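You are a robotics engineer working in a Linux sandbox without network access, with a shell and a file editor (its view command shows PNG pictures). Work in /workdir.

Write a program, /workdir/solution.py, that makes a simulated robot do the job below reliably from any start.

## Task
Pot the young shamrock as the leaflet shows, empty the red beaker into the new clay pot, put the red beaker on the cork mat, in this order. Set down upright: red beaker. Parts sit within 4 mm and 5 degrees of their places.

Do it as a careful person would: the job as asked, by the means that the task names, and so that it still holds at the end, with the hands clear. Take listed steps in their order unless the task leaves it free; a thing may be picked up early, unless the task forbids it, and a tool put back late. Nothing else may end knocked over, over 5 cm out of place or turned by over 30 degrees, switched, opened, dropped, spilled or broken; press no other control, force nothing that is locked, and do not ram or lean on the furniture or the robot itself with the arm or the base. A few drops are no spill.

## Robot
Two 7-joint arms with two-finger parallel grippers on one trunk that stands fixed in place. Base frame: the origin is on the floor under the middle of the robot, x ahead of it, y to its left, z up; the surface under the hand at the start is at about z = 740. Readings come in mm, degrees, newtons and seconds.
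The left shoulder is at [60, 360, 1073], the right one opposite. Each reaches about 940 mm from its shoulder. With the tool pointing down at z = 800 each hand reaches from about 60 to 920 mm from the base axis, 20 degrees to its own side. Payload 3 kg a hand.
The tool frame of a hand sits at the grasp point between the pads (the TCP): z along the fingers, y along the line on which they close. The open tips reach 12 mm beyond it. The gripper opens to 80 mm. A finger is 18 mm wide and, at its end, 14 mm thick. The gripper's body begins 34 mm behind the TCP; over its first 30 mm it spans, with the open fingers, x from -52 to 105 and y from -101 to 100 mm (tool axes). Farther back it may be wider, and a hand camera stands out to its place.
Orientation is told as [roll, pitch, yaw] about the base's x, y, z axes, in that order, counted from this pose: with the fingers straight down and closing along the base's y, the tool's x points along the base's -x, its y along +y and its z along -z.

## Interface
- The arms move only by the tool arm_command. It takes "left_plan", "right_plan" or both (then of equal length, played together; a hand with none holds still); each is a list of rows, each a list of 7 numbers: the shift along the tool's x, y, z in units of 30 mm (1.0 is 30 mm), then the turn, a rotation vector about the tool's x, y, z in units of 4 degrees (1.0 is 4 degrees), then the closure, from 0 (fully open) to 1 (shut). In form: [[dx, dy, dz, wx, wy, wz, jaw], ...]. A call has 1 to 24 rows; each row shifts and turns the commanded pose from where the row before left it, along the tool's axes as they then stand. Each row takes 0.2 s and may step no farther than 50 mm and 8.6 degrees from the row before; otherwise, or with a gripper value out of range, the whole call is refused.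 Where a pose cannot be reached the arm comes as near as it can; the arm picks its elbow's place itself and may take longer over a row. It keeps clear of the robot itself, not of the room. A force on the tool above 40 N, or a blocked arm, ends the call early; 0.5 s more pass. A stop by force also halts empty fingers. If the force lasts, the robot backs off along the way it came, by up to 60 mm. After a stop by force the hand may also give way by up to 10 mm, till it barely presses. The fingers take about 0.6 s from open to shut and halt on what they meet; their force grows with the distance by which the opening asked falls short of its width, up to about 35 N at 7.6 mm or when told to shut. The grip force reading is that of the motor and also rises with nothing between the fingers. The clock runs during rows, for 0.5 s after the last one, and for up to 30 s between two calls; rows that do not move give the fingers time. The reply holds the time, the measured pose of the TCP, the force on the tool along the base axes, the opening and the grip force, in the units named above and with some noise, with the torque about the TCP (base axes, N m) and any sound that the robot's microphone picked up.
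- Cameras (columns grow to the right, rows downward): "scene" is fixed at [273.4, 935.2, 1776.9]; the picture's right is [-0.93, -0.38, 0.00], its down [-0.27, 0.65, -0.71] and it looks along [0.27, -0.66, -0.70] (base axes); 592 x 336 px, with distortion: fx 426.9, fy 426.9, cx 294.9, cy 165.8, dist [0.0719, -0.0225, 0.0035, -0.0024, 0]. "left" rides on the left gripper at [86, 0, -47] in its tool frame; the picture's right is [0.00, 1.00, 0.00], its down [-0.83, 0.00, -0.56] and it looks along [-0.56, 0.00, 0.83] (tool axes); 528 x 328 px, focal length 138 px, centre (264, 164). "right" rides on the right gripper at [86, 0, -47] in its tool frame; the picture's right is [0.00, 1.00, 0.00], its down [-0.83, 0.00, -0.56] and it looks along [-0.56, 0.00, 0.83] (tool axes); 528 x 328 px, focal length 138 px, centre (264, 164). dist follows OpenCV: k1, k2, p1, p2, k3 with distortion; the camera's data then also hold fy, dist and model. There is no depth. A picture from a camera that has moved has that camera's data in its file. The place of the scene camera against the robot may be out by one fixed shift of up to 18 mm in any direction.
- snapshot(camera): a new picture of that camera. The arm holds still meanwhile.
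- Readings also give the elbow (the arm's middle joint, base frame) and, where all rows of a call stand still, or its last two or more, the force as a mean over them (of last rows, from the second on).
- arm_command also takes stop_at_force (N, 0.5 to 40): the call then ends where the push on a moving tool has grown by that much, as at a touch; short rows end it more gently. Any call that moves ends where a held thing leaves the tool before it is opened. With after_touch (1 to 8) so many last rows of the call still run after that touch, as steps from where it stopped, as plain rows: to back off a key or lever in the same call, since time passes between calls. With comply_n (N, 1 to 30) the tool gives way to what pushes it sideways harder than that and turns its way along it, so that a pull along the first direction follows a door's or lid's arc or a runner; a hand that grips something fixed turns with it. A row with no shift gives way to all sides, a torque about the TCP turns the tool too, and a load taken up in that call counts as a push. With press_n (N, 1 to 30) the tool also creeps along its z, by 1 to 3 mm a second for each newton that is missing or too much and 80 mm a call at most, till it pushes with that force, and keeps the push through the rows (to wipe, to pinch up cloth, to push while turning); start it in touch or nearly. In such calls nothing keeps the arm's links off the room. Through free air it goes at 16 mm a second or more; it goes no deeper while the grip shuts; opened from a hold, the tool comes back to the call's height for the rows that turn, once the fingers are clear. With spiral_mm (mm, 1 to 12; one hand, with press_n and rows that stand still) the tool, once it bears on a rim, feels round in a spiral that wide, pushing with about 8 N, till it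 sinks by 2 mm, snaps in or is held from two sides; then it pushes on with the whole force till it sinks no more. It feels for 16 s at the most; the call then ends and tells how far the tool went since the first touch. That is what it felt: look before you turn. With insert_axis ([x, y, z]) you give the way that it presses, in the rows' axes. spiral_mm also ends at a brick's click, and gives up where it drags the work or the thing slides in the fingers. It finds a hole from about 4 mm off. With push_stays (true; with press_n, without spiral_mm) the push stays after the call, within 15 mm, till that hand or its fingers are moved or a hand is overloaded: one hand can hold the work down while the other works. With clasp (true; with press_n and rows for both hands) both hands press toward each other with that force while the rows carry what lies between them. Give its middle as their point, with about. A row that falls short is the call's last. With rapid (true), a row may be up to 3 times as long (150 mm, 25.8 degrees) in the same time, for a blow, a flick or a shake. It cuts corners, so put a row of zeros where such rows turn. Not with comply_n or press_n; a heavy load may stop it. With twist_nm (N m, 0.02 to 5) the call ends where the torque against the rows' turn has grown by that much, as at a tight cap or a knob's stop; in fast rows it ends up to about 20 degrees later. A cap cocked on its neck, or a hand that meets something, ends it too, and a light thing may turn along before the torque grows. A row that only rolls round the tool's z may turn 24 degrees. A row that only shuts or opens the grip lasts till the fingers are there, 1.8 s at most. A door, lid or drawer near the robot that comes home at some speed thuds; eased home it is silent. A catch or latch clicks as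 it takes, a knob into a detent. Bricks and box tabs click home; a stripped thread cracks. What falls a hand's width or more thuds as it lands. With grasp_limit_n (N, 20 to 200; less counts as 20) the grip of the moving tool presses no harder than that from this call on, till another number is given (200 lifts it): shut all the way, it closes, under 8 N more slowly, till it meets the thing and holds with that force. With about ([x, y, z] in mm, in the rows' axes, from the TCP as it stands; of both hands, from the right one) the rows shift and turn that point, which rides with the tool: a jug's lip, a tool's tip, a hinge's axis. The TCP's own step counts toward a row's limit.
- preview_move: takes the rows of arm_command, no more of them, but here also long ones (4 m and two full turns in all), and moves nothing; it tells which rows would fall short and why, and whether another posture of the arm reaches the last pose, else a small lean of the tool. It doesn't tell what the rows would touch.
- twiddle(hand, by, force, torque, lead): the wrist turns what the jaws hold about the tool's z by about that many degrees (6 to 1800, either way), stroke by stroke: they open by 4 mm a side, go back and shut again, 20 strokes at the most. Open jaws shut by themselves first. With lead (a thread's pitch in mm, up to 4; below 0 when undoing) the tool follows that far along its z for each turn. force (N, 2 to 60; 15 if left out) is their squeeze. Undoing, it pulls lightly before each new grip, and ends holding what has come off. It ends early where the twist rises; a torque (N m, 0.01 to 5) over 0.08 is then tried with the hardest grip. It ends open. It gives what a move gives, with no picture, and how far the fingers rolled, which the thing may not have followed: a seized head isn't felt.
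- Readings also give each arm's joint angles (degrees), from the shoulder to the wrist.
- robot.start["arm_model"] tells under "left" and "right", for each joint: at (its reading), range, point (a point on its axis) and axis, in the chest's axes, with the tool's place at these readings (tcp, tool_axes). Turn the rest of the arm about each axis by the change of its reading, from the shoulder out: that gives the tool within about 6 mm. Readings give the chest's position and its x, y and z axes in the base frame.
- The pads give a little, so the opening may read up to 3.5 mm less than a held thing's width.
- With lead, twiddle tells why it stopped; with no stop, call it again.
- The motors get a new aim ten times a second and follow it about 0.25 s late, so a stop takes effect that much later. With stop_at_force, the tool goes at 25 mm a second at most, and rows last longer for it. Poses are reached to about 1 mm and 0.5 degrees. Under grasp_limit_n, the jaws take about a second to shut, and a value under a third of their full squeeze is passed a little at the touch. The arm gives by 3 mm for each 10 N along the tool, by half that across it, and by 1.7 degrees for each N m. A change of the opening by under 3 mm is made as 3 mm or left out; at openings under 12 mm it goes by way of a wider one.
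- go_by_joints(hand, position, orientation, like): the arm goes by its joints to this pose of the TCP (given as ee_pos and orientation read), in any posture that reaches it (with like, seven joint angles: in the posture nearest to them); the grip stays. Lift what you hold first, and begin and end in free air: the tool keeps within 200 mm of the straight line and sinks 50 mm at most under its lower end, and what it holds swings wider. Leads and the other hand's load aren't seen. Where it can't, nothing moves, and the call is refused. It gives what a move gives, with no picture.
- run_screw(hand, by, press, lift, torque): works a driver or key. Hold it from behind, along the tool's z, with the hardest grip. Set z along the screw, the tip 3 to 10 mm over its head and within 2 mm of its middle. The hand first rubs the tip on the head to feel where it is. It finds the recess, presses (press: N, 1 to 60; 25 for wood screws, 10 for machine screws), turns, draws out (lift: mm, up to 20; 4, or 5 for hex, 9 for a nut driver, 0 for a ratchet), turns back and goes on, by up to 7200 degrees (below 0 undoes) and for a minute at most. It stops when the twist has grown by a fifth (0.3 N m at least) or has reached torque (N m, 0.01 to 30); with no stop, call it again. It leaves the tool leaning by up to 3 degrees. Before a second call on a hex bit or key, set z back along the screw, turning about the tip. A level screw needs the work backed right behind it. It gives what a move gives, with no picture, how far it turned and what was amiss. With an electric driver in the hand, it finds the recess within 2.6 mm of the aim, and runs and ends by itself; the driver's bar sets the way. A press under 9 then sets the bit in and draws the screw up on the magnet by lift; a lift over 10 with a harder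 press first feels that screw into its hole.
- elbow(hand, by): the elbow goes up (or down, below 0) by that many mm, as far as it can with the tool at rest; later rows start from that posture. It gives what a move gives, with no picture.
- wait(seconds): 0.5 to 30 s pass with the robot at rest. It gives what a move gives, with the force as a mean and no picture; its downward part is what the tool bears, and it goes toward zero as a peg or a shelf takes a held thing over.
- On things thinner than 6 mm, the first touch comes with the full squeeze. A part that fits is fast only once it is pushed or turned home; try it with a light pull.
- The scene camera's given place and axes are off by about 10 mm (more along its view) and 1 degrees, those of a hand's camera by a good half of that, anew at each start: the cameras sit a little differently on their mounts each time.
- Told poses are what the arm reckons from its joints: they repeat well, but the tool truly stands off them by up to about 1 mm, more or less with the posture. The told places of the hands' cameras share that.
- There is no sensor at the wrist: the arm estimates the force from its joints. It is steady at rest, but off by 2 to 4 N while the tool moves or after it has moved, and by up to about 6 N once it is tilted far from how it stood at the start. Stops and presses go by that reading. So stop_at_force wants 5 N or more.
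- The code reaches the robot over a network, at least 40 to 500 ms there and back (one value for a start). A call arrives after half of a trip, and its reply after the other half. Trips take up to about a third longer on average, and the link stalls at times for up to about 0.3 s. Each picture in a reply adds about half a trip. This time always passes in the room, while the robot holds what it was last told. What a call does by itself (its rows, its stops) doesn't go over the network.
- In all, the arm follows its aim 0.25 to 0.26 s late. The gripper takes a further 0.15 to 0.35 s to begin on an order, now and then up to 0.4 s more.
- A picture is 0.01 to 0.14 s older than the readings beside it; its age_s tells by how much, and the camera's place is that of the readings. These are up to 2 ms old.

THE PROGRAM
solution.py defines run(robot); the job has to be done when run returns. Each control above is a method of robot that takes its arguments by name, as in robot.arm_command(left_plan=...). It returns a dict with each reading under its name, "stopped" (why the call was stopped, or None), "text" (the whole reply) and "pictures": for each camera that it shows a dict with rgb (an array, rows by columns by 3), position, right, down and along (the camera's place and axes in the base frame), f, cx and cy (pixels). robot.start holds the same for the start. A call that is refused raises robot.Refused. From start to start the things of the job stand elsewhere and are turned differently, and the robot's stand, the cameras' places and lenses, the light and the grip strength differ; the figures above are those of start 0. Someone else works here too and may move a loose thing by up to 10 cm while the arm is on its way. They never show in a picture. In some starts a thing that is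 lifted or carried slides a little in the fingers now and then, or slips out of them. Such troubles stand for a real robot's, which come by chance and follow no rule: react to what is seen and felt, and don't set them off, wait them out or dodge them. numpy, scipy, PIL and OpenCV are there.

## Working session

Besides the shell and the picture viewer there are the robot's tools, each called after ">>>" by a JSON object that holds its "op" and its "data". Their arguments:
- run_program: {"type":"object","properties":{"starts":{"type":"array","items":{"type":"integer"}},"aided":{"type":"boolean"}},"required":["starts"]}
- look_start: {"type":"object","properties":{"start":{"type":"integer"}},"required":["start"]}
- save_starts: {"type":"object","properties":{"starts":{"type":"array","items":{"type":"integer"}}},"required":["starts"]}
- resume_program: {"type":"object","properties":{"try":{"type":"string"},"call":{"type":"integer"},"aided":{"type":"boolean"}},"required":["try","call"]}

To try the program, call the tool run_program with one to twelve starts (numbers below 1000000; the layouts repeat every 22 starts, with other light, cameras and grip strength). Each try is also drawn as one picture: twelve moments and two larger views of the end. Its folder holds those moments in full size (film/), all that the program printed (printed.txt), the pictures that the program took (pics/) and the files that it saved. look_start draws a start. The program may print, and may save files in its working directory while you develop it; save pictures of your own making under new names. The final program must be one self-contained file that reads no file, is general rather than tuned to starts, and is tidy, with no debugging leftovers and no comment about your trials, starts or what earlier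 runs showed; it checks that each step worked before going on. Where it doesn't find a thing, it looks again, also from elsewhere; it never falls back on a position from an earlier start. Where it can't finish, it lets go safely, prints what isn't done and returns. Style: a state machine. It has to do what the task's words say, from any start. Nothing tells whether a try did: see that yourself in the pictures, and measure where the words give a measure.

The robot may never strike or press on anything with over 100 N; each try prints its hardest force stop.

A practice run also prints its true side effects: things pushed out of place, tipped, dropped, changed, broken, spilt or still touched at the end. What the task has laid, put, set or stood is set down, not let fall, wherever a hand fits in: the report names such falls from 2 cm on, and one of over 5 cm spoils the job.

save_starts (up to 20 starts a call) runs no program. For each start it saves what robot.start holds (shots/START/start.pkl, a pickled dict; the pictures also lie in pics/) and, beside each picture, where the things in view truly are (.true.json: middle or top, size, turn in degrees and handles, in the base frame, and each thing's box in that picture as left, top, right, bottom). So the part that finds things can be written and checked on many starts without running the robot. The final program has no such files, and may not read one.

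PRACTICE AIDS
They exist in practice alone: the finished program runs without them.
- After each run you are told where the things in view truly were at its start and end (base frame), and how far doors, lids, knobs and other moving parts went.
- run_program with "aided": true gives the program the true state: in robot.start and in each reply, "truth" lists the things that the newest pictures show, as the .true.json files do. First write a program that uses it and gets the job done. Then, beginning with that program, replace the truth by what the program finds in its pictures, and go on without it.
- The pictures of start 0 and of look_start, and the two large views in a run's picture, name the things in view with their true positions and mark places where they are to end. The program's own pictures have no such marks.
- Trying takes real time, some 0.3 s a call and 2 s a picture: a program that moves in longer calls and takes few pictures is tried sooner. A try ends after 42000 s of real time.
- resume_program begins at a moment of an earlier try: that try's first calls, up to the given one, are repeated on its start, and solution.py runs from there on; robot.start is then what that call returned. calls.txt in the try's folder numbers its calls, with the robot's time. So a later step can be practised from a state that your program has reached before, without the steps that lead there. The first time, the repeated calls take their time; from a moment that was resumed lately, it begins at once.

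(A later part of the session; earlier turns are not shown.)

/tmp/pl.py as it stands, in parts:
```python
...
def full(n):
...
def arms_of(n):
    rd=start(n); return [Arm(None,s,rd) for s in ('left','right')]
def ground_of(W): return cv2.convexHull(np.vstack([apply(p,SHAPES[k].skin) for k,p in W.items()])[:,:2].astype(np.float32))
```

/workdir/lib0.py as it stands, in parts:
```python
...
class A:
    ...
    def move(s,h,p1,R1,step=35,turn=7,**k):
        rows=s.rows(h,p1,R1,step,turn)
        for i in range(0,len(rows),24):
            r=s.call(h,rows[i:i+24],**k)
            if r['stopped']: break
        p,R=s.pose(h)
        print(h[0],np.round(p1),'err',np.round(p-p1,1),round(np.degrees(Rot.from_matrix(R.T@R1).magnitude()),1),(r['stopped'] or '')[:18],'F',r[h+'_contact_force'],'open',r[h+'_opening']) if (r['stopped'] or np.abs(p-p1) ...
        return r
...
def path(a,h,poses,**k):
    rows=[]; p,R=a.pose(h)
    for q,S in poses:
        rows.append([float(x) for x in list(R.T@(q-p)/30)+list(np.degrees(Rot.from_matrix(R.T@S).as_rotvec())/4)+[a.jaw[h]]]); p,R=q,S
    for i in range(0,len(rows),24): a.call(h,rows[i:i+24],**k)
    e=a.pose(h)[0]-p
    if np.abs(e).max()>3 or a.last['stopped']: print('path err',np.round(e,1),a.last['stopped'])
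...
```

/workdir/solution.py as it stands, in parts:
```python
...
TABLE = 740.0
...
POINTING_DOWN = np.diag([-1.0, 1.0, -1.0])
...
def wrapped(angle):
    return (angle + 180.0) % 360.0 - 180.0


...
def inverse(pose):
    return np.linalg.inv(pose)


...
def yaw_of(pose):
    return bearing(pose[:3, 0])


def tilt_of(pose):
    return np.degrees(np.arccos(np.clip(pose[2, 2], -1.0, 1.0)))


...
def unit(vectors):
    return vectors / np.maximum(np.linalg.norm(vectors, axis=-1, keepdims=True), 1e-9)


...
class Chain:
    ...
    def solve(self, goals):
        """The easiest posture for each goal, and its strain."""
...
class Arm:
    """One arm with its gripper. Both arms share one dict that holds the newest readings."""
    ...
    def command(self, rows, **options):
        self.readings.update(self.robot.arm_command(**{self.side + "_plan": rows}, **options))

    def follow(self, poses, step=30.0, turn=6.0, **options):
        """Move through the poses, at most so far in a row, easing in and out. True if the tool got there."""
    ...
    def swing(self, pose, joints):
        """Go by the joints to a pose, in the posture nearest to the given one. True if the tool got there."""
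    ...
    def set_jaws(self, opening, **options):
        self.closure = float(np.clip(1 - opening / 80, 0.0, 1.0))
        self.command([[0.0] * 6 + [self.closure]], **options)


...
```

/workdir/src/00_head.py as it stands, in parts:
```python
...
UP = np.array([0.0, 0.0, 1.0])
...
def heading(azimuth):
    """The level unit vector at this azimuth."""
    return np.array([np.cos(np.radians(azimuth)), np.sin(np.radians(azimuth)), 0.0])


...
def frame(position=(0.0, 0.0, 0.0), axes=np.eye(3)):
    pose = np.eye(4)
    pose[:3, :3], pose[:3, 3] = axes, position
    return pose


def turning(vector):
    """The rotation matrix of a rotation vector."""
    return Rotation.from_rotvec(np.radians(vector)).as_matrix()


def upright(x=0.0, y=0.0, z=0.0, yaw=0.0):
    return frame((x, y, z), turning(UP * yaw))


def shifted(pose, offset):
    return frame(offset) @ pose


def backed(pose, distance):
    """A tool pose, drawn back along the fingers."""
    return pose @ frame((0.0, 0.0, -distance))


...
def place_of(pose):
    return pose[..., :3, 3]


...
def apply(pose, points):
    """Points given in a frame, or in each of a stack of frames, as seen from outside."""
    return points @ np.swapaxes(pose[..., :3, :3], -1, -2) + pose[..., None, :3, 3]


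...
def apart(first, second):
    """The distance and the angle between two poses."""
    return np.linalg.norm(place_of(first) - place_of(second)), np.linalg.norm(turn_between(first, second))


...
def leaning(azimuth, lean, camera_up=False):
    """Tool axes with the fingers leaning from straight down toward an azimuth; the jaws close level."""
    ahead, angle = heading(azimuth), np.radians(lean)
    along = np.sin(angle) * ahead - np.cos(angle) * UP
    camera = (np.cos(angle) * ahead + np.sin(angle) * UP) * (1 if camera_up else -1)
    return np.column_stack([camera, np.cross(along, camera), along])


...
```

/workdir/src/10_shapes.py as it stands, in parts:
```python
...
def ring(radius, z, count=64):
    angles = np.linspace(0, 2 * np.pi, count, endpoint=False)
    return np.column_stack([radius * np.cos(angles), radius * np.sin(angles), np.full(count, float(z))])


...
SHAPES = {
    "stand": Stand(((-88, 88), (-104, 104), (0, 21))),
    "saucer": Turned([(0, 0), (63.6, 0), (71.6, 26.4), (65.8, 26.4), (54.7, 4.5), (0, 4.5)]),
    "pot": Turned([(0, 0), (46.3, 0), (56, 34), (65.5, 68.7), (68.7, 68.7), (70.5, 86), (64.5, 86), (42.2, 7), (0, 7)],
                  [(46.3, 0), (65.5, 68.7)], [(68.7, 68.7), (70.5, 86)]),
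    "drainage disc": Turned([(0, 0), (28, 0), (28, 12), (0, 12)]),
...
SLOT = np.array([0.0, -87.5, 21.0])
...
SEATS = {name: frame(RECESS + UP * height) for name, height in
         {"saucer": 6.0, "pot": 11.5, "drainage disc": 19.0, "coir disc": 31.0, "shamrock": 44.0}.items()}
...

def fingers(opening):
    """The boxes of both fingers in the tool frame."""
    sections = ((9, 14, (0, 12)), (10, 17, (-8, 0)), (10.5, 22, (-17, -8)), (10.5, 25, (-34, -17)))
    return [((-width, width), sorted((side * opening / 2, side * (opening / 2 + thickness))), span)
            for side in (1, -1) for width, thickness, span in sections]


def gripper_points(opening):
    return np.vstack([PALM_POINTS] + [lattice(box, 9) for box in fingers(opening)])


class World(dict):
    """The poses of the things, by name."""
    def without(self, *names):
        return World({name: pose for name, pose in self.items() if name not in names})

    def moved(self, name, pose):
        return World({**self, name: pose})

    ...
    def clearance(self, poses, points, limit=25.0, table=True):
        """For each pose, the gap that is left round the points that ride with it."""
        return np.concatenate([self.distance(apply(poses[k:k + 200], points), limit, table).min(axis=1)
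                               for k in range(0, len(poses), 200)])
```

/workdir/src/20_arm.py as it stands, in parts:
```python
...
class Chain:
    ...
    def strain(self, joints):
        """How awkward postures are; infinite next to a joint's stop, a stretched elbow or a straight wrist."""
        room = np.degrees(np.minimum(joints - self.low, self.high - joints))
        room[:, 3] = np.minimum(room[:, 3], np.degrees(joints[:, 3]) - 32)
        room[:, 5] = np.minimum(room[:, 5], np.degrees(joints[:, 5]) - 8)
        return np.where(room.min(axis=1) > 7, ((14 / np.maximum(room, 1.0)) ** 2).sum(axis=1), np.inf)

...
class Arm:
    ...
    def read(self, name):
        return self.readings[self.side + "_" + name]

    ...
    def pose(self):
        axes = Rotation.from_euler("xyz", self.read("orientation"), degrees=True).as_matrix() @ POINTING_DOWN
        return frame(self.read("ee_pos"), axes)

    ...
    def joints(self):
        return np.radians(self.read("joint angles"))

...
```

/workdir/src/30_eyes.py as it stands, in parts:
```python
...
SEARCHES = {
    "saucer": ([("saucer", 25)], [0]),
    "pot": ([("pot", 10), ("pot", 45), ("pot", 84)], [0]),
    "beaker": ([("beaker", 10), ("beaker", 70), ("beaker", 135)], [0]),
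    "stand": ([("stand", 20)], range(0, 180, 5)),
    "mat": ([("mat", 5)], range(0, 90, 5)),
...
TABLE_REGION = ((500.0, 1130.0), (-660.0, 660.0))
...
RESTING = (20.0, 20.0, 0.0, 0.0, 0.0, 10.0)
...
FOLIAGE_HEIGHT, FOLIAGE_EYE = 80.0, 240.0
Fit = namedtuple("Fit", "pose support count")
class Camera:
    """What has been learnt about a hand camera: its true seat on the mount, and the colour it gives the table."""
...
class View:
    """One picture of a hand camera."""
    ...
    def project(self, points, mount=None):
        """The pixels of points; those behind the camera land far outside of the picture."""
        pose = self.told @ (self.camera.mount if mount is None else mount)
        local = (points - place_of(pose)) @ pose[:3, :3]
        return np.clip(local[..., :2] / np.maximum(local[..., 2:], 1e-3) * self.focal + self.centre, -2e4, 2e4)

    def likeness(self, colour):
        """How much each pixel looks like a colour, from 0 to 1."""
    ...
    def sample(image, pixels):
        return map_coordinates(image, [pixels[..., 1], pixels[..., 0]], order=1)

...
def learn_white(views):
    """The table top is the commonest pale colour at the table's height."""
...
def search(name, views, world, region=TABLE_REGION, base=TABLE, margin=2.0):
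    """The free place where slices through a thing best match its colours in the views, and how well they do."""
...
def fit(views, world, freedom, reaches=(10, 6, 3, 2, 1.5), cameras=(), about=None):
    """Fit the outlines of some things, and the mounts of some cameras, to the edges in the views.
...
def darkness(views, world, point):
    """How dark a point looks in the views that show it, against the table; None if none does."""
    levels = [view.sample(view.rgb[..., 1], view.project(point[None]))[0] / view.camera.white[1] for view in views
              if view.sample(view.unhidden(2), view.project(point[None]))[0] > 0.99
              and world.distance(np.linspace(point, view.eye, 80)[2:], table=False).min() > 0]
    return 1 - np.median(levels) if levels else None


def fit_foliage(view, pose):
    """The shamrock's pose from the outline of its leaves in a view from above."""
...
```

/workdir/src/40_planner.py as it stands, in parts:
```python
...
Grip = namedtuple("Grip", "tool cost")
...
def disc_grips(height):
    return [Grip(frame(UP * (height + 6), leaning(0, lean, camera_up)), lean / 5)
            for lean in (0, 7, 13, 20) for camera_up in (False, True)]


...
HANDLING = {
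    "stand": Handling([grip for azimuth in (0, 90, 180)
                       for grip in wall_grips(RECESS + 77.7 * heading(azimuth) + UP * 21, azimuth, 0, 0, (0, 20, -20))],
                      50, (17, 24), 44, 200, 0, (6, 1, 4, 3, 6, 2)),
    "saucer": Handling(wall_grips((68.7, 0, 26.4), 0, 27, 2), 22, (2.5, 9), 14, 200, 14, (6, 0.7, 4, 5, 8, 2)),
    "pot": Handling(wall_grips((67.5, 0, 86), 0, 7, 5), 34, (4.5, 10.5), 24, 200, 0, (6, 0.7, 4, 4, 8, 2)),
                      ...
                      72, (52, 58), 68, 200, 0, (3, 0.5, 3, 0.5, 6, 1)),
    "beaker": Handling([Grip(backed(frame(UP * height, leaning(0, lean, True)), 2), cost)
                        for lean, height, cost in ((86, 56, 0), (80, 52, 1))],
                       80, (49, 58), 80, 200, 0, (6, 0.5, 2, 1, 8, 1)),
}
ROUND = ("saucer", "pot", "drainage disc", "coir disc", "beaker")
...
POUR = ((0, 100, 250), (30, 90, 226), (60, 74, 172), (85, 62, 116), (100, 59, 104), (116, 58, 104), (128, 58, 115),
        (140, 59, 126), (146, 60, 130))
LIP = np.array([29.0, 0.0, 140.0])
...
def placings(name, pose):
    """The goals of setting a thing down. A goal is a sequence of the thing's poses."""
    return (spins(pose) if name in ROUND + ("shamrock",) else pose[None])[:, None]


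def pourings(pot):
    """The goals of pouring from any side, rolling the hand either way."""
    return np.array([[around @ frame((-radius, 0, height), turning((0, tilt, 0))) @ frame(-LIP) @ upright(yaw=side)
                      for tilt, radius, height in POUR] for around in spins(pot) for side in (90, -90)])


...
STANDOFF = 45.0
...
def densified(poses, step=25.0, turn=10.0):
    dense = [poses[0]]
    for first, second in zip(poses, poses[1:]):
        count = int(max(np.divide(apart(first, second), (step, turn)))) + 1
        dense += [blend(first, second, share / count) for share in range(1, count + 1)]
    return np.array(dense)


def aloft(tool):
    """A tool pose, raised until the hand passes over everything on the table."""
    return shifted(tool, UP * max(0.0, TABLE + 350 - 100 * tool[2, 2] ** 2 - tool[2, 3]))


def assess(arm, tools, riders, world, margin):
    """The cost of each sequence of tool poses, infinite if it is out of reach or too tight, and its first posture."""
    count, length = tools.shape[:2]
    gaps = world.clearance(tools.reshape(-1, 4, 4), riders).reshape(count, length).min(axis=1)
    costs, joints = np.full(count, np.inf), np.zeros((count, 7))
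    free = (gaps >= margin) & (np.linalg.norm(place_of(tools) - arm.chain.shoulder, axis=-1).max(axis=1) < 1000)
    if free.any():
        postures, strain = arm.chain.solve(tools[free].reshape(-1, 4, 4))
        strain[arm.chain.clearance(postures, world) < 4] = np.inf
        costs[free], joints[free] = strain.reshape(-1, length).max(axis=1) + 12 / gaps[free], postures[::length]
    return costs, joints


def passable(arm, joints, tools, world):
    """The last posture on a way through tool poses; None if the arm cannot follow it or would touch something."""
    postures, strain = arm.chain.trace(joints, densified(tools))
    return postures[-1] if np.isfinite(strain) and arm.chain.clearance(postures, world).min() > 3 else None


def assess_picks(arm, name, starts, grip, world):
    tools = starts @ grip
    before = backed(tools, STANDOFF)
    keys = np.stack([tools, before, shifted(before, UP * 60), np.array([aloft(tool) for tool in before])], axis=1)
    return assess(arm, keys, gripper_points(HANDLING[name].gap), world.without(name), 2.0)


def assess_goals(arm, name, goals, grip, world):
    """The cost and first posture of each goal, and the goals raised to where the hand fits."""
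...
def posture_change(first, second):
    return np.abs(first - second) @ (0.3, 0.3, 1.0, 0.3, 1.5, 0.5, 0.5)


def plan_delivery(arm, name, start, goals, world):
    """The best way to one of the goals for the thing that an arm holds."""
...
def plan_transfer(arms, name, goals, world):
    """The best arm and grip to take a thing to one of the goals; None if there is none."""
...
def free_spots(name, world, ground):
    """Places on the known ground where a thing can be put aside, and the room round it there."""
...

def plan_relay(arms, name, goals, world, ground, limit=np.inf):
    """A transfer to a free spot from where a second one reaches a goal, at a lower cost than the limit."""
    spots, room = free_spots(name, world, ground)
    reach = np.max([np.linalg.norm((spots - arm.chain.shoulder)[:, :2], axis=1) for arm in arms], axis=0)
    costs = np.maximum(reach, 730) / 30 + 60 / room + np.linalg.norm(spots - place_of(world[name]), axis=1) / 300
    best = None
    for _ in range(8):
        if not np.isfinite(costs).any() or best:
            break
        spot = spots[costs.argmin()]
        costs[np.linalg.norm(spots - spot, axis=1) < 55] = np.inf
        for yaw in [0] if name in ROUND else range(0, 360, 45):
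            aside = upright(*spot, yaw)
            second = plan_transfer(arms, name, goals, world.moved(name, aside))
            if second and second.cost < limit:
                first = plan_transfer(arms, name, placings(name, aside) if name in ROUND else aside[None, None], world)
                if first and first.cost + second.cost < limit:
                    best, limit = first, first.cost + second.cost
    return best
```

```bash
cd /workdir; python3 - <<'E'
p='src/40_planner.py'; s=open(p).read()
s=s.replace('''    return [Grip(frame(UP * (height + 6), leaning(0, lean, camera_up)), lean / 5)
            for lean in (0, 7, 13, 20) for camera_up in (False, True)]''','''    return [Grip(backed(frame(UP * (height - 4), leaning(0, lean, camera_up)), 10), lean / 6)
            for lean in (0, 7, 14, 22, 30) for camera_up in (False, True)]''')
s=s.replace('''[Grip(backed(frame(UP * height, leaning(0, lean, True)), 2), cost)
                        for lean, height, cost in ((86, 56, 0), (80, 52, 1))],
                       80,''','''[Grip(backed(frame(UP * 58, leaning(0, 86, True)), 2), 0)],
                       80,''')
s=s.replace('''    """The goals of pouring from any side, rolling the hand either way."""
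    return np.array([[around @ frame((-radius, 0, height), turning((0, tilt, 0))) @ frame(-LIP) @ upright(yaw=side)
                      for tilt, radius, height in POUR] for around in spins(pot) for side in (90, -90)])''','''    """The goals of pouring from any side; the hand is on either side of the beaker, and turned off the leaves."""
    return np.array([[around @ upright(-radius, 0, height, -15 * np.sign(side)) @ frame(axes=turning((0, tilt, 0)))
                      @ upright(*-LIP, side) for tilt, radius, height in POUR]
                     for around in spins(pot) for side in (90, -90, 60, -60)])''')
s=s.replace("+ 12 / gaps[free], postures[::length]","+ 20 / (gaps[free] + 5), postures[::length]")
s=s.replace("        costs[free], joints[free] = strain.reshape(-1, length).max(axis=1) + 20 / (gaps[free] + 5), postures[::length]",
"        costs[free] = strain.reshape(-1, length).max(axis=1) + 20 / (gaps[free] + 5)\n        joints[free] = postures[::length]")
s=s[:s.index("def plan_relay")]+'''def spread_spots(arms, name, world, ground, central):
    """A few free spots, well apart: the roomy and near ones first, and if asked those that both arms reach."""
    spots, room = free_spots(name, world, ground)
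    reaches = [np.linalg.norm((spots - arm.chain.shoulder)[:, :2], axis=1) for arm in arms]
    reach = np.max(reaches, axis=0) if central else np.min(reaches, axis=0) + 30
    costs = np.maximum(reach, 730) / 30 + 100 / room + np.linalg.norm(spots - place_of(world[name]), axis=1) / 300
    for _ in range(8):
        if np.isfinite(costs).any():
            spot = spots[costs.argmin()]
            costs[np.linalg.norm(spots - spot, axis=1) < 55] = np.inf
            yield spot


def pickable(arms, name, world):
    starts = spins(world[name]) if name in ROUND else world[name][None]
    return any(np.isfinite(assess_picks(arm, name, starts, grip.tool, world)[0]).any()
               for arm, grip in product(arms, HANDLING[name].grips))


def plan_detour(arms, name, goals, world, ground, other, limit):
    """Put the thing itself, or another one that is in its way, aside, so that the transfer costs less than a limit."""
    if not pickable(arms, other, world):
        return None
    for spot in spread_spots(arms, other, world, ground, other == name):
        options = []
        for yaw in range(0, 360, 60) if other == name == "shamrock" else [0]:
            aside = upright(*spot, yaw)
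            second = plan_transfer(arms, name, goals, world.moved(other, aside))
            if second and second.cost < limit:
                any_turn = other in ROUND or other != name
                options.append((second.cost, placings(other, aside) if any_turn else aside[None, None]))
        for _, asides in sorted(options, key=lambda option: option[0]):
            first = plan_transfer(arms, other, asides, world)
            if first:
                return first
    return None


def plan_step(arms, name, goals, world, ground, loose):
    """The next transfer toward taking a thing to a goal; it may put a loose thing, or this one, aside first."""
    direct = plan_transfer(arms, name, goals, world)
    if direct and direct.cost < 15:
        return direct
    limit = direct.cost - 6 if direct else np.inf
    for other in loose:
        freed = other != name and plan_transfer(arms, name, goals, world.without(other))
        detour = freed and freed.cost < limit and plan_detour(arms, name, goals, world, ground, other, limit)
        if detour:
            return detour
    return (name in loose and plan_detour(arms, name, goals, world, ground, name, limit)) or direct


def assembled(world, stand):
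    return World({**world, "stand": stand, **{name: stand @ seat for name, seat in SEATS.items()}})


def workable(arms, world, stand):
    """Whether the label can be put in, and the soil poured, with the stand in this pose."""
    done = assembled(world, stand).without("beaker")
    if min(np.linalg.norm((place_of(done["pot"]) - arm.chain.shoulder)[:2]) for arm in arms) > 840:
        return False
    label = plan_transfer(arms, "label", done["label"][None, None], done.moved("label", world["label"]))
    return label and label.cost < 15 and any(np.isfinite(assess_goals(
        arm, "beaker", pourings(done["pot"]), HANDLING["beaker"].grips[0].tool, done)[0]).any() for arm in arms)


def plan_stand(arms, world, ground):
    """The smallest move of the stand that makes it workable; None if there is none."""
    moves = [(distance / 42 + abs(turn) / 26 + 3 * (distance > 42 or abs(turn) > 26), distance * heading(azimuth), turn)
             for distance in (0, 21, 42, 70, 100, 140) for azimuth in range(0, 360 if distance else 1, 30)
             for turn in (0, 13, -13, 26, -26, 50, -50, 90, -90, 135, -135, 180)]
    skin = SHAPES["stand"].skin
    for _, shift, turn in sorted(moves, key=lambda move: move[0]):
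        stand = shifted(world["stand"], shift) @ upright(yaw=turn)
        if (min(cv2.pointPolygonTest(ground, tuple(p[:2]), True) for p in apply(stand, SHAPES["stand"].hulls[0])) > -15
                and world.without("stand").clearance(stand[None], skin, table=False)[0] > 10
                and workable(arms, world, stand)):
            transfer = plan_transfer(arms, "stand", stand[None, None], world)
            if transfer:
                return transfer
    return None


'''
s=s.replace('''                      @ upright(*-LIP, side) for''','''                      @ upright(*-LIP, side) for''')
open(p,'w').write(s)
E
cat > /tmp/pl1.py <<'E'
exec(open('/tmp/pl.py').read())
for n in map(int,sys.argv[1:]):
    W=full(n); arms=arms_of(n); G=ground_of(W); s='%d '%n; t0=time.time()
    if not workable(arms,W,W['stand']):
        T=plan_stand(arms,W,G)
        if T: g=T.goals[0,0]; s+='STAND %s %.0fmm %.0fdeg '%(T.arm.side[0],*apart(g,W['stand'])); W['stand']=g
        else: s+='STAND NONE '
        s+='(%.0fs) '%(time.time()-t0)
    todo=list(SEATS)+['soil','beaker']
    for i,name in enumerate(todo):
        t0=time.time(); thing='beaker' if name=='soil' else name
        goal=W['stand']@SEATS[name] if name in SEATS else shifted(W['mat'],UP*5.6)
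        goals=pourings(W['pot']) if name=='soil' else placings(name,goal)
        s+=name[:4]+':'
        for _ in range(4):
            T=plan_step(arms,thing,goals,W,G,[k for k in todo[i:][::-1] if k not in('soil','label')])
            if not T: s+='NONE'; break
            gi=[k for k,g in enumerate(HANDLING[T.name].grips) if np.allclose(g.tool,T.grip)]
            s+='%s%d=%.0f'%(T.arm.side[0],gi[0],T.cost)
            if T.goals is goals: break
            W[T.name]=T.goals[0,0]; s+='[%s>%d,%d]'%(T.name[:2],*place_of(W[T.name])[:2])
        s+=' '+('(%.0fs) '%(time.time()-t0) if time.time()-t0>8 else '')
        if name!='soil': W[name]=goal
    print(s,flush=True)
E
export OMP_NUM_THREADS=1 OPENBLAS_NUM_THREADS=1; (timeout 570 python3 /tmp/pl1.py 0 1 2 3 4 5 6 7 8 9 10 > /tmp/o1 2>&1 &  timeout 570 python3 /tmp/pl1.py 11 12 13 14 15 16 17 18 19 20 21 > /tmp/o2 2>&1; wait); cat /tmp/o1 /tmp/o2
```

```text
0 sauc:r1=6 pot:l1=3 drai:l6=13 coir:l7=13 sham:r2=5 labe:l0=7 soil:r0=5 beak:r0=5 
1 sauc:r1=7 pot:l1=3 drai:r6=11 coir:l9=14 sham:r2=5 labe:l0=5 soil:r0=5 beak:r0=4 
2 sauc:l1=7 pot:l1=2 drai:l0=9 coir:l1=7 sham:r2=5 labe:r0=9 soil:r0=5 beak:r0=4 
3 sauc:l1=7 pot:l0=2 drai:l0=6 coir:l0=7 sham:r2=6 labe:l0=6 soil:r0=5 beak:r0=4 
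4 sauc:l1=6 pot:l1=3 drai:l0=8 coir:l1=6 sham:r0=3 labe:l0=6 soil:r0=5 beak:r0=4 
5 sauc:r1=7 pot:l1=3[po>600,180]r1=3 drai:l3=6[dr>560,180]r4=10 (11s) coir:l0=6[co>560,180]r4=10 (9s) sham:r0=4 labe:l0=5 soil:r0=6 beak:r0=5 
6 STAND r 0mm 13deg (1s) sauc:r1=6 pot:l1=3 drai:r0=7 coir:l9=14 sham:r0=3 labe:l0=10 soil:r0=5 beak:r0=4 
7 sauc:l1=9 pot:l0=3 drai:l4=10 coir:l4=10 sham:r2=5 labe:l0=6 soil:r0=5 beak:r0=4 
8 sauc:l1=6 pot:l1=3 drai:l3=8 coir:r6=16[sh>740,200]r9=15 sham:l4=9 labe:l0=8 soil:r0=5 beak:r0=4 
9 sauc:l1=6 pot:l1=3 drai:l1=6 coir:l4=10 sham:r0=3 labe:r4=11 soil:r0=5 beak:r0=4 
10 sauc:r1=6 pot:l1=4 drai:l0=6[dr>560,160]r3=8 (12s) coir:l8=15 sham:r0=3 labe:l0=4[be>560,120]l3=8 soil:r0=5 beak:r0=4 
11 sauc:r1=6 pot:l1=3 drai:l1=6[dr>560,160]r4=10 (11s) coir:l9=15 sham:r0=3 labe:l0=5 soil:r0=5 beak:r0=4 
12 STAND l 21mm 26deg (8s) sauc:l1=6 pot:l1=3 drai:l0=7 coir:l0=5 sham:r2=6 labe:r4=11 soil:r0=5 beak:r0=4 
13 sauc:r1=6 pot:r0=3 drai:l1=5[dr>600,120]r0=6 (11s) coir:l2=9[co>640,80]r1=6 (9s) sham:r0=3 labe:r4=10 soil:r0=5 beak:r0=4 
14 sauc:r1=6 pot:l0=2 drai:l4=11 coir:l4=9 sham:r0=6[be>680,200]r2=4 labe:r3=7 soil:l0=5 beak:r0=5 
15 sauc:r1=6 pot:l0=4 drai:l1=6[dr>580,140]r3=9 (12s) coir:l0=6[co>560,160]r3=8 (13s) sham:r0=4 labe:l0=6 soil:r0=6 beak:r0=4 
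16 sauc:r1=6 pot:l0=4 drai:l0=6[dr>580,140]r0=6 (13s) coir:l3=8[co>580,140]r1=6 (11s) sham:l1=5 labe:r4=8 soil:r0=5 beak:r0=5 
17 sauc:r1=6 pot:l0=2 drai:l5=10 coir:l2=9 sham:r2=5 labe:l0=4[be>600,220]l0=5 soil:l0=5 beak:r0=4 
18 sauc:r1=6 pot:r1=7 drai:l1=5[dr>640,80]r1=6 (11s) coir:r7=11 sham:r0=4 labe:r4=9 soil:r0=5 beak:r0=4 
19 sauc:r1=6 pot:l0=2 drai:l1=9 coir:l8=14 sham:r0=4[be>720,-200]r2=5 labe:r0=3[be>660,-200]r4=10 soil:r0=5 beak:r0=4 
20 STAND l 42mm 26deg (10s) sauc:l0=6 pot:l0=2 drai:l3=8 coir:l1=6 sham:r0=4 labe:r0=4[be>760,-260]l4=11 soil:r0=5 beak:r0=4 
21 sauc:r1=6 pot:l0=2 drai:l4=11 coir:l7=11 sham:r0=3 labe:l0=8 soil:r0=5 beak:r0=4 
```

```bash
cd /workdir
cp /tmp/pl.py /tmp/pl1.py /tmp/v3.py tmp/
cat >> src/40_planner.py <<'E'
def plan_view(arm, eye, target, world):
    """The easiest tool pose that has the camera at the eye with the target well in view, and its posture."""
    axes = [leaning(azimuth, lean) for azimuth in range(0, 360, 20) for lean in (-28, -14, 0, 14)]
    tools = np.array([frame(eye - a @ LENS, a) for a in axes if (a @ GAZE) @ unit(target - eye) > 0.925])
    costs, joints = assess(arm, tools[:, None], gripper_points(80), world, 12.0)
    best = np.argmin(costs + posture_change(joints, arm.joints))
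    return (tools[best], joints[best]) if np.isfinite(costs[best]) else None


E
python3 - <<'E'
p='/workdir/src/10_shapes.py'; s=open(p).read()
s=s.replace('''

def fingers(opening):''','''LENS, GAZE = np.array([86.0, 0.0, -47.0]), np.array([-0.5633, 0.0, 0.8262])


def fingers(opening):''')
open(p,'w').write(s)
E
cat > src/50_job.py <<'E'
# --------------------------------------------------------------------------------------------------------- job

STEPS = ("saucer", "pot", "drainage disc", "coir disc", "shamrock", "label", "soil", "beaker")

# Where the left camera surveys the table from, with the hand's azimuth and lean; the right one mirrors it.
SURVEY = (((570, 330, 1080), 0, -8), ((700, 400, 1050), -80, -15), ((600, 60, 1080), -15, -15),
          ((720, -10, 1040), 75, -10), ((550, 200, 1010), -25, 12))
PARKED = (430.0, 480.0, 1120.0)
LANDMARKS = ("saucer", "pot", "beaker", "stand", "mat")
TOUCH = 7.0


class Stuck(Exception):
    """The job cannot go on."""


class Job:
    """The state machine. Each state is a method that returns the next state."""

    def __init__(self, robot):
        self.robot, self.readings = robot, dict(robot.start)
        self.arms = [Arm(robot, side, self.readings) for side in ("left", "right")]
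        self.cameras = {arm: Camera() for arm in self.arms}
        self.world, self.ground = World(), None
        self.todo, self.flaws, self.tries = list(STEPS), [], dict.fromkeys(STEPS, 0)
        self.arm = self.name = self.transfer = self.asides = self.held = self.delivery = None

    def run(self):
        state = self.survey
        try:
            while state:
                state = state()
        except (Stuck, self.robot.Refused) as reason:
            print("Stopped:", reason)
            self.let_go()
        for arm in self.arms:
            self.park(arm)
        for line in self.flaws + [step + ": not done" for step in self.todo]:
            print(line)

    # States

    def survey(self):
        """Look over the table with both hands, calibrate their cameras and find every thing."""
        views = self.sweep()
        for camera in self.cameras.values():
            camera.white = learn_white([view for view in views if view.camera is camera])
        for name in LANDMARKS:
            self.world[name] = search(name, views, self.world, margin=12)[0]
        fit(views, self.world, dict.fromkeys(LANDMARKS, RESTING), (8, 6, 4, 3, 2, 1.5), tuple(self.cameras.values()))
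        missing = [name for name in SEARCHES if not self.find(name, views)]
        for name in missing:
            self.world.pop(name, None)
        for name in missing:
            if name != "leaflet":
                self.seek(name)
        slots = [darkness(views, self.world, place_of(self.world["stand"] @ upright(yaw=yaw) @ frame(SLOT)))
                 for yaw in (0, 180)]
        self.world["stand"] = self.world["stand"] @ upright(yaw=180 * ((slots[1] or 0) > (slots[0] or 0)))
        self.ground = cv2.convexHull(np.vstack([apply(pose, SHAPES[name].skin)[:, :2]
                                                for name, pose in self.world.items()]).astype(np.float32))
        if not self.examine("shamrock"):
            self.seek("shamrock")
        return self.choose

    def choose(self):
        """Plan the next transfer: the next step itself, or one that makes room for it."""
        if not self.todo:
            return None
        step = self.todo[0]
        self.tries[step] += 1
        if self.tries[step] > 10:
            raise Stuck("too many tries at the " + step)
        goals = self.goals()
        if step == "saucer" and not workable(self.arms, self.world, self.world["stand"]):
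            self.transfer = plan_stand(self.arms, self.world, self.ground)
        else:
            loose = [name for name in reversed(self.todo) if name not in ("soil", "label")]
            self.transfer = plan_step(self.arms, step.replace("soil", "beaker"), goals, self.world, self.ground, loose)
        if not self.transfer:
            raise Stuck("no way to handle the " + step)
        self.arm, self.name = self.transfer.arm, self.transfer.name
        self.asides = None if self.transfer.goals is goals else self.transfer.goals
        self.world[self.name] = self.transfer.start
        return self.approach

    def approach(self):
        """Bring the open jaws round the thing, looking on the way whether it is still there."""
        arm, name, grip = self.arm, self.name, self.transfer.grip
        if not self.travel(arm, backed(self.world[name] @ grip, STANDOFF), self.transfer.joints, HANDLING[name].gap):
            return self.recover
        if not self.confirm(name, self.look(arm)):
            return self.recover
        tool = self.world[name] @ grip
        if not arm.follow([backed(tool, STANDOFF - 8), tool], step=8, stop_at_force=TOUCH):
            return self.recover
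        if not self.confirm(name, self.look(arm)):
            return self.recover
        arm.follow([self.world[name] @ grip])
        return self.grasp

    def grasp(self):
        """Close the jaws and lift; their opening and the camera tell whether the thing is held."""
        arm, handling = self.arm, HANDLING[self.name]
        arm.set_jaws(0, grasp_limit_n=handling.squeeze)
        if not handling.widths[0] < arm.opening < handling.widths[1]:
            return self.recover
        self.held = inverse(arm.pose) @ self.world[self.name]
        if arm.follow([shifted(arm.pose, UP * 24)], step=8) and self.weigh_up(self.look(arm)):
            return self.carry
        return self.recover

    def carry(self):
        """Take the thing to just above its goal, and correct that by sight until both agree."""
        arm, name = self.arm, self.name
        for looks in range(5):
            start = arm.pose @ self.held
            self.delivery = plan_delivery(arm, name, start, self.goals() if self.asides is None else self.asides,
                                          self.world)
            if not self.delivery:
                return self.divert
            if not arm.follow(self.delivery.path @ inverse(self.held), step=25, turn=5):
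                return self.recover
            distance, angle = apart(start, shifted(self.delivery.path[-1], UP * (start - self.delivery.path[-1])[2, 3]))
            if looks and distance < 2.5 and angle < 2:
                break
            view = self.look(arm)
            if not self.weigh_up(view):
                return self.recover
            support = "mat" if self.todo[0] == "beaker" else "stand"
            if self.asides is None and not self.confirm(support, view):
                self.seek(support)
                if name == "saucer" and not workable(self.arms, self.world, self.world["stand"]):
                    return self.divert
        return self.pour if len(self.delivery.goal) > 1 else self.set_down

    def divert(self):
        """The goal cannot be reached with this grip: head for a free spot."""
        if self.asides is not None and len(self.asides) > 24:
            raise Stuck("nowhere to put the " + self.name)
        self.world[self.name] = self.arm.pose @ self.held
        self.asides = np.concatenate([spins(frame(spot))[:, None]
                                      for spot in spread_spots([self.arm], self.name, self.world, self.ground, False)])
        return self.carry

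    def pour(self):
        """Tip the beaker slowly with its lip between the leaves and the rim, and right it again."""
        arm, tools = self.arm, self.delivery.goal @ inverse(self.held)
        emptied = arm.follow(tools[:4], step=15, turn=4) and arm.follow(tools[4:], step=5, turn=1)
        if emptied:
            self.robot.wait(seconds=1.0)
            self.todo.pop(0)
        reached = np.argmin([apart(arm.pose, tool)[1] for tool in tools])
        if arm.follow(tools[reached::-1], step=15, turn=5) and self.weigh_up(self.look(arm)):
            return self.carry
        return self.recover

    def set_down(self):
        """Lower the thing until it rests, let go and draw back."""
        arm, name, handling = self.arm, self.name, HANDLING[self.name]
        goal = self.delivery.goal[0]
        tool = goal @ inverse(self.held)
        overshoot = 0.0 if handling.drop and self.asides is None or name == "shamrock" else 1.5
        arm.follow([shifted(tool, UP * -overshoot)], step=5, stop_at_force=TOUCH)
        if name == "label" and (arm.pose - tool)[2, 3] > 3:
            arm.command([[0.0] * 6 + [arm.closure]], press_n=8, spiral_mm=4,
                        insert_axis=(-arm.pose[2, :3]).tolist())
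        if arm.opening < handling.widths[0]:
            return self.recover
        if (arm.pose - tool)[2, 3] > 4 and self.tries[self.todo[0]] < 8:
            self.tries[self.todo[0]] += 1
            arm.follow([shifted(arm.pose, UP * 20)], step=10)
            return self.carry
        self.world[name] = shifted(goal, UP * ((TABLE if self.asides is not None else self.seat()[2, 3]) - goal[2, 3]))
        self.release()
        return self.check

    def check(self):
        """Measure where the thing has come to rest; the step is done if that is its place."""
        name = self.name
        if not self.examine(name):
            self.seek(name)
        elif self.asides is None:
            miss = np.linalg.norm(place_of(self.world[name] - self.seat()))
            if miss < (15 if name == "beaker" else 3.5):
                self.todo.pop(0)
            elif name.endswith("disc") or self.tries[name] > 5:
                self.flaws.append("%s: %.0f mm off its place" % (self.todo.pop(0), miss))
        return self.choose

    def recover(self):
        """The thing has been moved, missed or lost, or something is in the way: draw back and look again."""
        if self.held is not None:
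            self.world[self.name] = upright(*place_of(self.arm.pose @ self.held)[:2], TABLE)
        self.let_go()
        self.seek(self.name)
        return self.choose

    # What the states share: goals

    def seat(self):
        """The place of the thing of the present step."""
        step = self.todo[0]
        return self.world["stand"] @ SEATS[step] if step in SEATS else shifted(self.world["mat"], UP * 5.6)

    def goals(self):
        return pourings(self.world["pot"]) if self.todo[0] == "soil" else placings(self.todo[0], self.seat())

    # Looking

    def look(self, arm):
        picture = self.robot.snapshot(camera=arm.side)["pictures"][arm.side]
        load = World({self.name: arm.pose @ self.held} if self.held is not None and arm is self.arm else {})
        return View(picture, self.cameras[arm], arm.pose, arm.opening, load)

    def sweep(self):
        """Pictures of the whole table."""
        views = []
        for arm in self.arms:
            for eye, azimuth, lean in SURVEY:
                axes = leaning(azimuth * arm.outward, lean)
                tool = frame(np.multiply(eye, (1, arm.outward, 1)) - axes @ LENS, axes)
                self.travel(arm, tool, arm.chain.solve(tool[None])[0][0])
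                views.append(self.look(arm))
        return views

    def look_from(self, eye, target):
        """A picture from a given place, as a list that is empty if no hand gets there."""
        for arm in sorted(self.arms, key=lambda arm: (arm is not self.arm, -arm.outward * target[1])):
            choice = plan_view(arm, eye, target, self.world)
            if choice and self.travel(arm, *choice):
                return [self.look(arm)]
        return []

    def find(self, name, views, region=TABLE_REGION):
        """Search the views for a thing on the table. True if it is found."""
        pose, score = search(name, views, self.world, ((840, 1200), region[1]) if name == "leaflet" else region)
        pose = shifted(pose, UP * 7 * (name == "label"))
        result = fit(views, self.world.moved(name, pose), {name: RESTING}, (6, 4, 3, 2, 1.5))[name]
        found = score > 0.3 and (result.support > 0.3 or name in ("shamrock", "leaflet"))
        if found:
            self.note(name, result.pose)
        return found

    def note(self, name, pose):
        """Enter a thing's new pose, and take along what belongs to it."""
        if name == "stand" and name in self.world:
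            pose = pose @ upright(yaw=180 * (abs(wrapped(yaw_of(pose) - yaw_of(self.world[name]))) > 90))
            for part in SEATS:
                if part not in self.todo:
                    self.world[part] = pose @ inverse(self.world[name]) @ self.world[part]
        if name == "label" and self.held is None and self.tries["label"] <= 1:
            self.world["block"] = shifted(pose, UP * -7)
        self.world[name] = pose

    def confirm(self, name, view):
        """Whether a view shows a thing about where it is thought to be; its pose is refined."""
        result = fit([view], self.world.without(*view.load), {name: NUDGED}, (6, 4, 2, 1.5))[name]
        if name == "shamrock":
            heart = view.project(apply(self.world[name], ring(25, FOLIAGE_HEIGHT, 12)))
            return view.sample(view.likeness("leaves"), heart).mean() > 0.5
        if result.support > 0.3 and self.held is None:
            self.note(name, result.pose)
        return result.support > 0.3

    def examine(self, name):
        """Measure a thing from close above. True if it is about where it was thought to be."""
        foot = place_of(self.world[name])
        if name == "shamrock":
            views = self.look_from(foot + UP * FOLIAGE_EYE, foot)
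            result = fit_foliage(views[0], self.world[name]) if views else Fit(None, 0, 0)
            if result.support > 0.6:
                self.world[name] = result.pose
            return result.support > 0.6
        aside = self.world[name][:3, 1] * -130 if name == "label" else 0
        views = self.look_from(foot + aside + UP * (SHAPES[name].height + 190), foot)
        names = [name] + ["stand"] * (self.todo[0] in SEATS and self.asides is None)
        results = fit(views, self.world, dict.fromkeys(names, RESTING)) if views else {}
        for other in reversed(names):
            if views and results[other].support > 0.3:
                self.note(other, results[other].pose)
        return bool(views) and results[name].support > 0.3

    def seek(self, name):
        """Find a thing that is not where it was: first round that place, then all over the table."""
        if name in self.world:
            last, views = place_of(self.world[name]), []
            self.world["mat"] = self.world["mat"]
            for offset in ((-130, 70, 320), (-130, -70, 320)):
                views += self.look_aloft(last + offset) if self.held is not None else self.look_from(last + offset, last)
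            region = [(centre - 240, centre + 240) for centre in last[:2]]
            if views and self.find(name, views, region) and (name != "shamrock" or self.examine(name)):
                return
        if self.held is not None or not self.find(name, self.sweep()) or (name == "shamrock" and not self.examine(name)):
            raise Stuck("cannot find the " + name)

    def look_aloft(self, place):
        """A picture with the load held high near a place, as a list that is empty if the arm cannot do so."""
        arm, goals = self.arm, spins(upright(*place[:2], TABLE + 150))[:, None]
        delivery = plan_delivery(arm, self.name, arm.pose @ self.held, goals, self.world)
        return [self.look(arm)] if delivery and arm.follow(delivery.path @ inverse(self.held)) else []

    def weigh_up(self, view):
        """Measure how the thing sits in the hand. False if it is not there."""
        name, handling = self.name, HANDLING[self.name]
        if self.arm.opening < handling.widths[0] - 2:
            return False
        result = fit([view], view.load, {name: handling.play}, (14, 9, 6, 4, 2, 1.5), about=view.tool)[name]
        if result.support > 0.3:
            hanging = upright(*place_of(result.pose), yaw_of(view.load[name]))
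            self.held = inverse(view.tool) @ (hanging if name == "shamrock" else result.pose)
        return True

    # Moving

    def travel(self, arm, tool, joints, opening=80):
        """Take an empty hand to a pose, straight if that is free and else from above. True if it got there."""
        for other in self.arms:
            if other is not arm:
                self.park(other)
        self.arm, arm.closure = arm, 1 - opening / 80
        way = densified([arm.pose, tool])
        posture = passable(arm, arm.joints, way, self.world)
        if (posture is None or posture_change(posture, joints) > 0.8
                or self.world.clearance(way, gripper_points(80), 40.0).min() < 25):
            high = aloft(tool)
            arm.follow([aloft(arm.pose)])
            posture = passable(arm, joints, [tool, high], World())
            if posture is None or not arm.swing(high, posture):
                return False
            return arm.follow([shifted(tool, UP * min(90, (high - tool)[2, 3]))]) and arm.follow(
                [tool], step=8, stop_at_force=TOUCH)
        return arm.follow([tool], step=45, turn=8)

    def park(self, arm):
        tool = frame(np.multiply(PARKED, (1, arm.outward, 1)), POINTING_DOWN)
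        if apart(arm.pose, tool)[0] > 20:
            arm.follow([aloft(arm.pose)])
            arm.swing(tool, arm.chain.solve(tool[None])[0][0])

    def release(self):
        arm, handling = self.arm, HANDLING[self.name]
        if arm.closure == 1:
            arm.set_jaws(handling.release)
        if self.name == "shamrock":
            arm.set_jaws(80)
        self.held = None
        arm.follow([backed(arm.pose, STANDOFF)], step=10)

    def let_go(self):
        """Lower whatever is still held until it rests, open the jaws and draw back."""
        if self.held is not None and self.arm.opening > HANDLING[self.name].widths[0] - 2:
            height = (self.arm.pose @ self.held)[2, 3] - TABLE
            self.arm.follow([shifted(self.arm.pose, UP * -height)], step=5, stop_at_force=TOUCH)
        if self.name:
            self.release()


def run(robot):
    Job(robot).run()
E
sed -i 's/^RESTING = .*/RESTING = (20.0, 20.0, 0.0, 0.0, 0.0, 10.0)\nNUDGED = (3.0, 3.0, 0.0, 0.0, 0.0, 1.0)/' src/30_eyes.py
cat > debug_tail.py <<'E'


import pickle as _pk, traceback as _tb, time as _time
_NAMES={'wooden pot stand':'stand','yellow name label':'label','glazed saucer':'saucer','new clay pot':'pot','drainage disc':'drainage disc','coir disc':'coir disc','young shamrock':'shamrock','red beaker':'beaker','cork mat':'mat','little label block':'block','leaflet':'leaflet'}
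class _Spy:
    def __init__(s,r):
        s.r=r; s.start=r.start; s.Refused=r.Refused; s.T={}; s.t=0; s.job=None; s.f=open('log.txt','w'); s.n=0; s.views=0; s.take(r.start,'start',{})
    def log(s,*a): print('%5.1f #%d'%(s.t,s.n),*a,file=s.f,flush=True)
    def take(s,rep,what,kw):
        s.t=rep.get('time_s',s.t); j=s.job
        if rep.get('stopped'): s.log('   STOP',what,str(rep['stopped'])[:90])
        txt=rep.get('text','')
        for line in txt.split('\n'):
            if any(w in line.lower() for w in ('sound','heard','short','spiral','felt')): s.log('   TEXT',line[:160])
        for t in rep.get('truth') or []:
            k=_NAMES.get(t['name'])
            if not k or 'centre' not in t: continue
            o=s.T.get(k); s.T[k]=t
            if o and j and not (j.name==k and j.arm and j.arm.closure==1):
                d=np.subtract(t['centre'],o['centre'])
                if np.linalg.norm(d[:2])>2.5: s.log('   MOVED',k,o['centre'],d,'yaw',t['yaw']-o['yaw'],'tilt',t['tilt'],what,'tcp',np.round(place_of(j.arm.pose)-o['centre']) if j.arm else '', '->',np.round(np.subtract(rep.get(j.arm.side+'_ee_pos',(0,0,0)),o['centre'])) if j.arm else '')
    def __getattr__(s,n):
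        f=getattr(s.r,n)
        def g(**k):
            s.n+=1
            try: rep=f(**k)
            except s.Refused as e: s.log('   REFUSED',n,str(e)[:150]); raise
            s.take(rep,n,k); return rep
        return g
    def err(s,k,P):
        t=s.T.get(k)
        if not t or P is None: return '?'
        h={'shamrock':23,'leaflet':0}.get(k,SHAPES[k].height/2); d=apply(P,UP[None]*h)[0]-t['centre']
        per={'stand':360,'mat':90,'label':360,'shamrock':360}.get(k)
        return 'e(%.1f,%.1f,%.1f'%tuple(d)+(' y%.0f'%((yaw_of(P)-t['yaw']+per/2)%per-per/2) if per else '')+(' t%.0f/%d'%(tilt_of(P),t['tilt']) if t['tilt'] or tilt_of(P)>.5 else '')+')'
    def miss(s,k):
        if k not in s.T or 'stand' not in s.T: return ''
        b=s.T['mat' if k=='beaker' else 'stand']; t=s.T[k]; P=upright(*b['centre'][:2],740,b['yaw'])@SEATS.get(k,np.eye(4))
        return 'TRUEMISS %.1f z%d tilt%d'%(np.linalg.norm(place_of(P)[:2]-t['centre'][:2]),t['foot_top_z'][0],t['tilt'])
def run(robot):
    S=_Spy(robot); job=S.job=Job(S); G=globals(); last={}
    def wrapf(n):
        f=G[n]
        def g(*a,**k):
            r=f(*a,**k); last[n]=r; return r
        G[n]=g
    for n in ('fit','fit_foliage','search'): wrapf(n)
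    def F(k):
        r=last.get('fit',{}).get(k); return 's%.2f/%d %s'%(r.support,r.count,S.err(k,r.pose)) if r else ''
    def wrap(n,after):
        f=getattr(job,n)
        def g(*a,**k):
            t0=_time.process_time(); r=f(*a,**k); m=after(r,*a)
            if m is not None: S.log(n,m,'(%.0fs cpu)'%(_time.process_time()-t0) if n=='choose' else '')
            return r
        g.__name__=n; setattr(job,n,g)
    def looked(v,arm):
        S.views+=1
        if SAVE: _pk.dump(dict(rgb=v.rgb.astype(np.uint8),told=v.told,f=v.focal,c=v.centre,tool=v.tool,opening=v.opening,load=dict(v.load),mount=v.camera.mount,white=v.camera.white,side=arm.side,world=dict(job.world),truth=dict(S.T)),open('v%03d.pkl'%S.views,'wb'))
    wrap('look',looked)
    nm=lambda r:getattr(r,'__name__',r)
    wrap('survey',lambda r:' '.join(k[:4]+S.err(k,p) for k,p in job.world.items() if k!='leaflet')+' mounts %s'%[np.round(place_of(c.mount),1).tolist() for c in job.cameras.values()])
    wrap('choose',lambda r:r and '== %s: %s %s grip%d cost%.0f %s'%(job.todo[0],job.name,job.arm.side,[np.allclose(g.tool,job.transfer.grip) for g in HANDLING[job.name].grips].index(True),job.transfer.cost,'' if job.asides is None else 'ASIDE %s'%np.round(place_of(job.asides[0,0]))))
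    for n in ('approach','carry','divert','pour','recover'): wrap(n,lambda r:'-> '+nm(r) if nm(r) in('recover','divert','choose') else None)
    wrap('grasp',lambda r:'open %.1f -> %s'%(job.arm.opening,nm(r)))
    wrap('set_down',lambda r:'-> %s goal z%.0f %s'%(nm(r),job.delivery.goal[0,2,3],S.miss(job.name)))
    wrap('check',lambda r:'%s %s todo %d %s'%(job.name,S.miss(job.name),len(job.todo),job.flaws or ''))
    wrap('confirm',lambda r,k,v:'v%d %s %s %s'%(S.views,k,r,F(k)))
    wrap('weigh_up',lambda r,v:'v%d %s o%.1f prior%s %s'%(S.views,r,v.opening,S.err(job.name,v.load[job.name]),F(job.name)))
    wrap('examine',lambda r,k:'v%d %s %s '%(S.views,k,r)+('%.2f %s'%(last['fit_foliage'].support,S.err(k,last['fit_foliage'].pose)) if k=='shamrock' and 'fit_foliage' in last else F(k)+' '+F('stand')))
    wrap('find',lambda r,k,*a:None if r and job.ground is None else 'v%d %s %s %.2f %s'%(S.views,k,r,last['search'][1],F(k)))
    wrap('travel',lambda r,*a:None if r else 'FAILED')
    HOOK(job,S)
    try: job.run()
    except Exception: S.log(_tb.format_exc()); print(_tb.format_exc()[-300:])
    S.log('END todo',job.todo,job.flaws,' '.join(k[:4]+' '+S.miss(k)[9:] for k in list(SEATS)+['beaker']))
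SAVE=True
def HOOK(job,S): pass
E
cat > build.sh <<'E'
#!/bin/bash
# build.sh [debug [extra tail]]
cd /workdir; cat src/*.py > solution.py
[ -n "$1" ] && cat debug_tail.py >> solution.py
[ -n "$2" ] && cat "$2" >> solution.py
python3 -m py_compile solution.py && wc -l solution.py
E
chmod +x build.sh; ./build.sh debug; python3 -m pyflakes solution.py 2>&1 | head; df -h /workdir | tail -1; du -sh runs
```

```text
1411 solution.py
python3.13: No module named pyflakes
/dev/vda        252G  2.2G   79G   3% /
724M	runs
```

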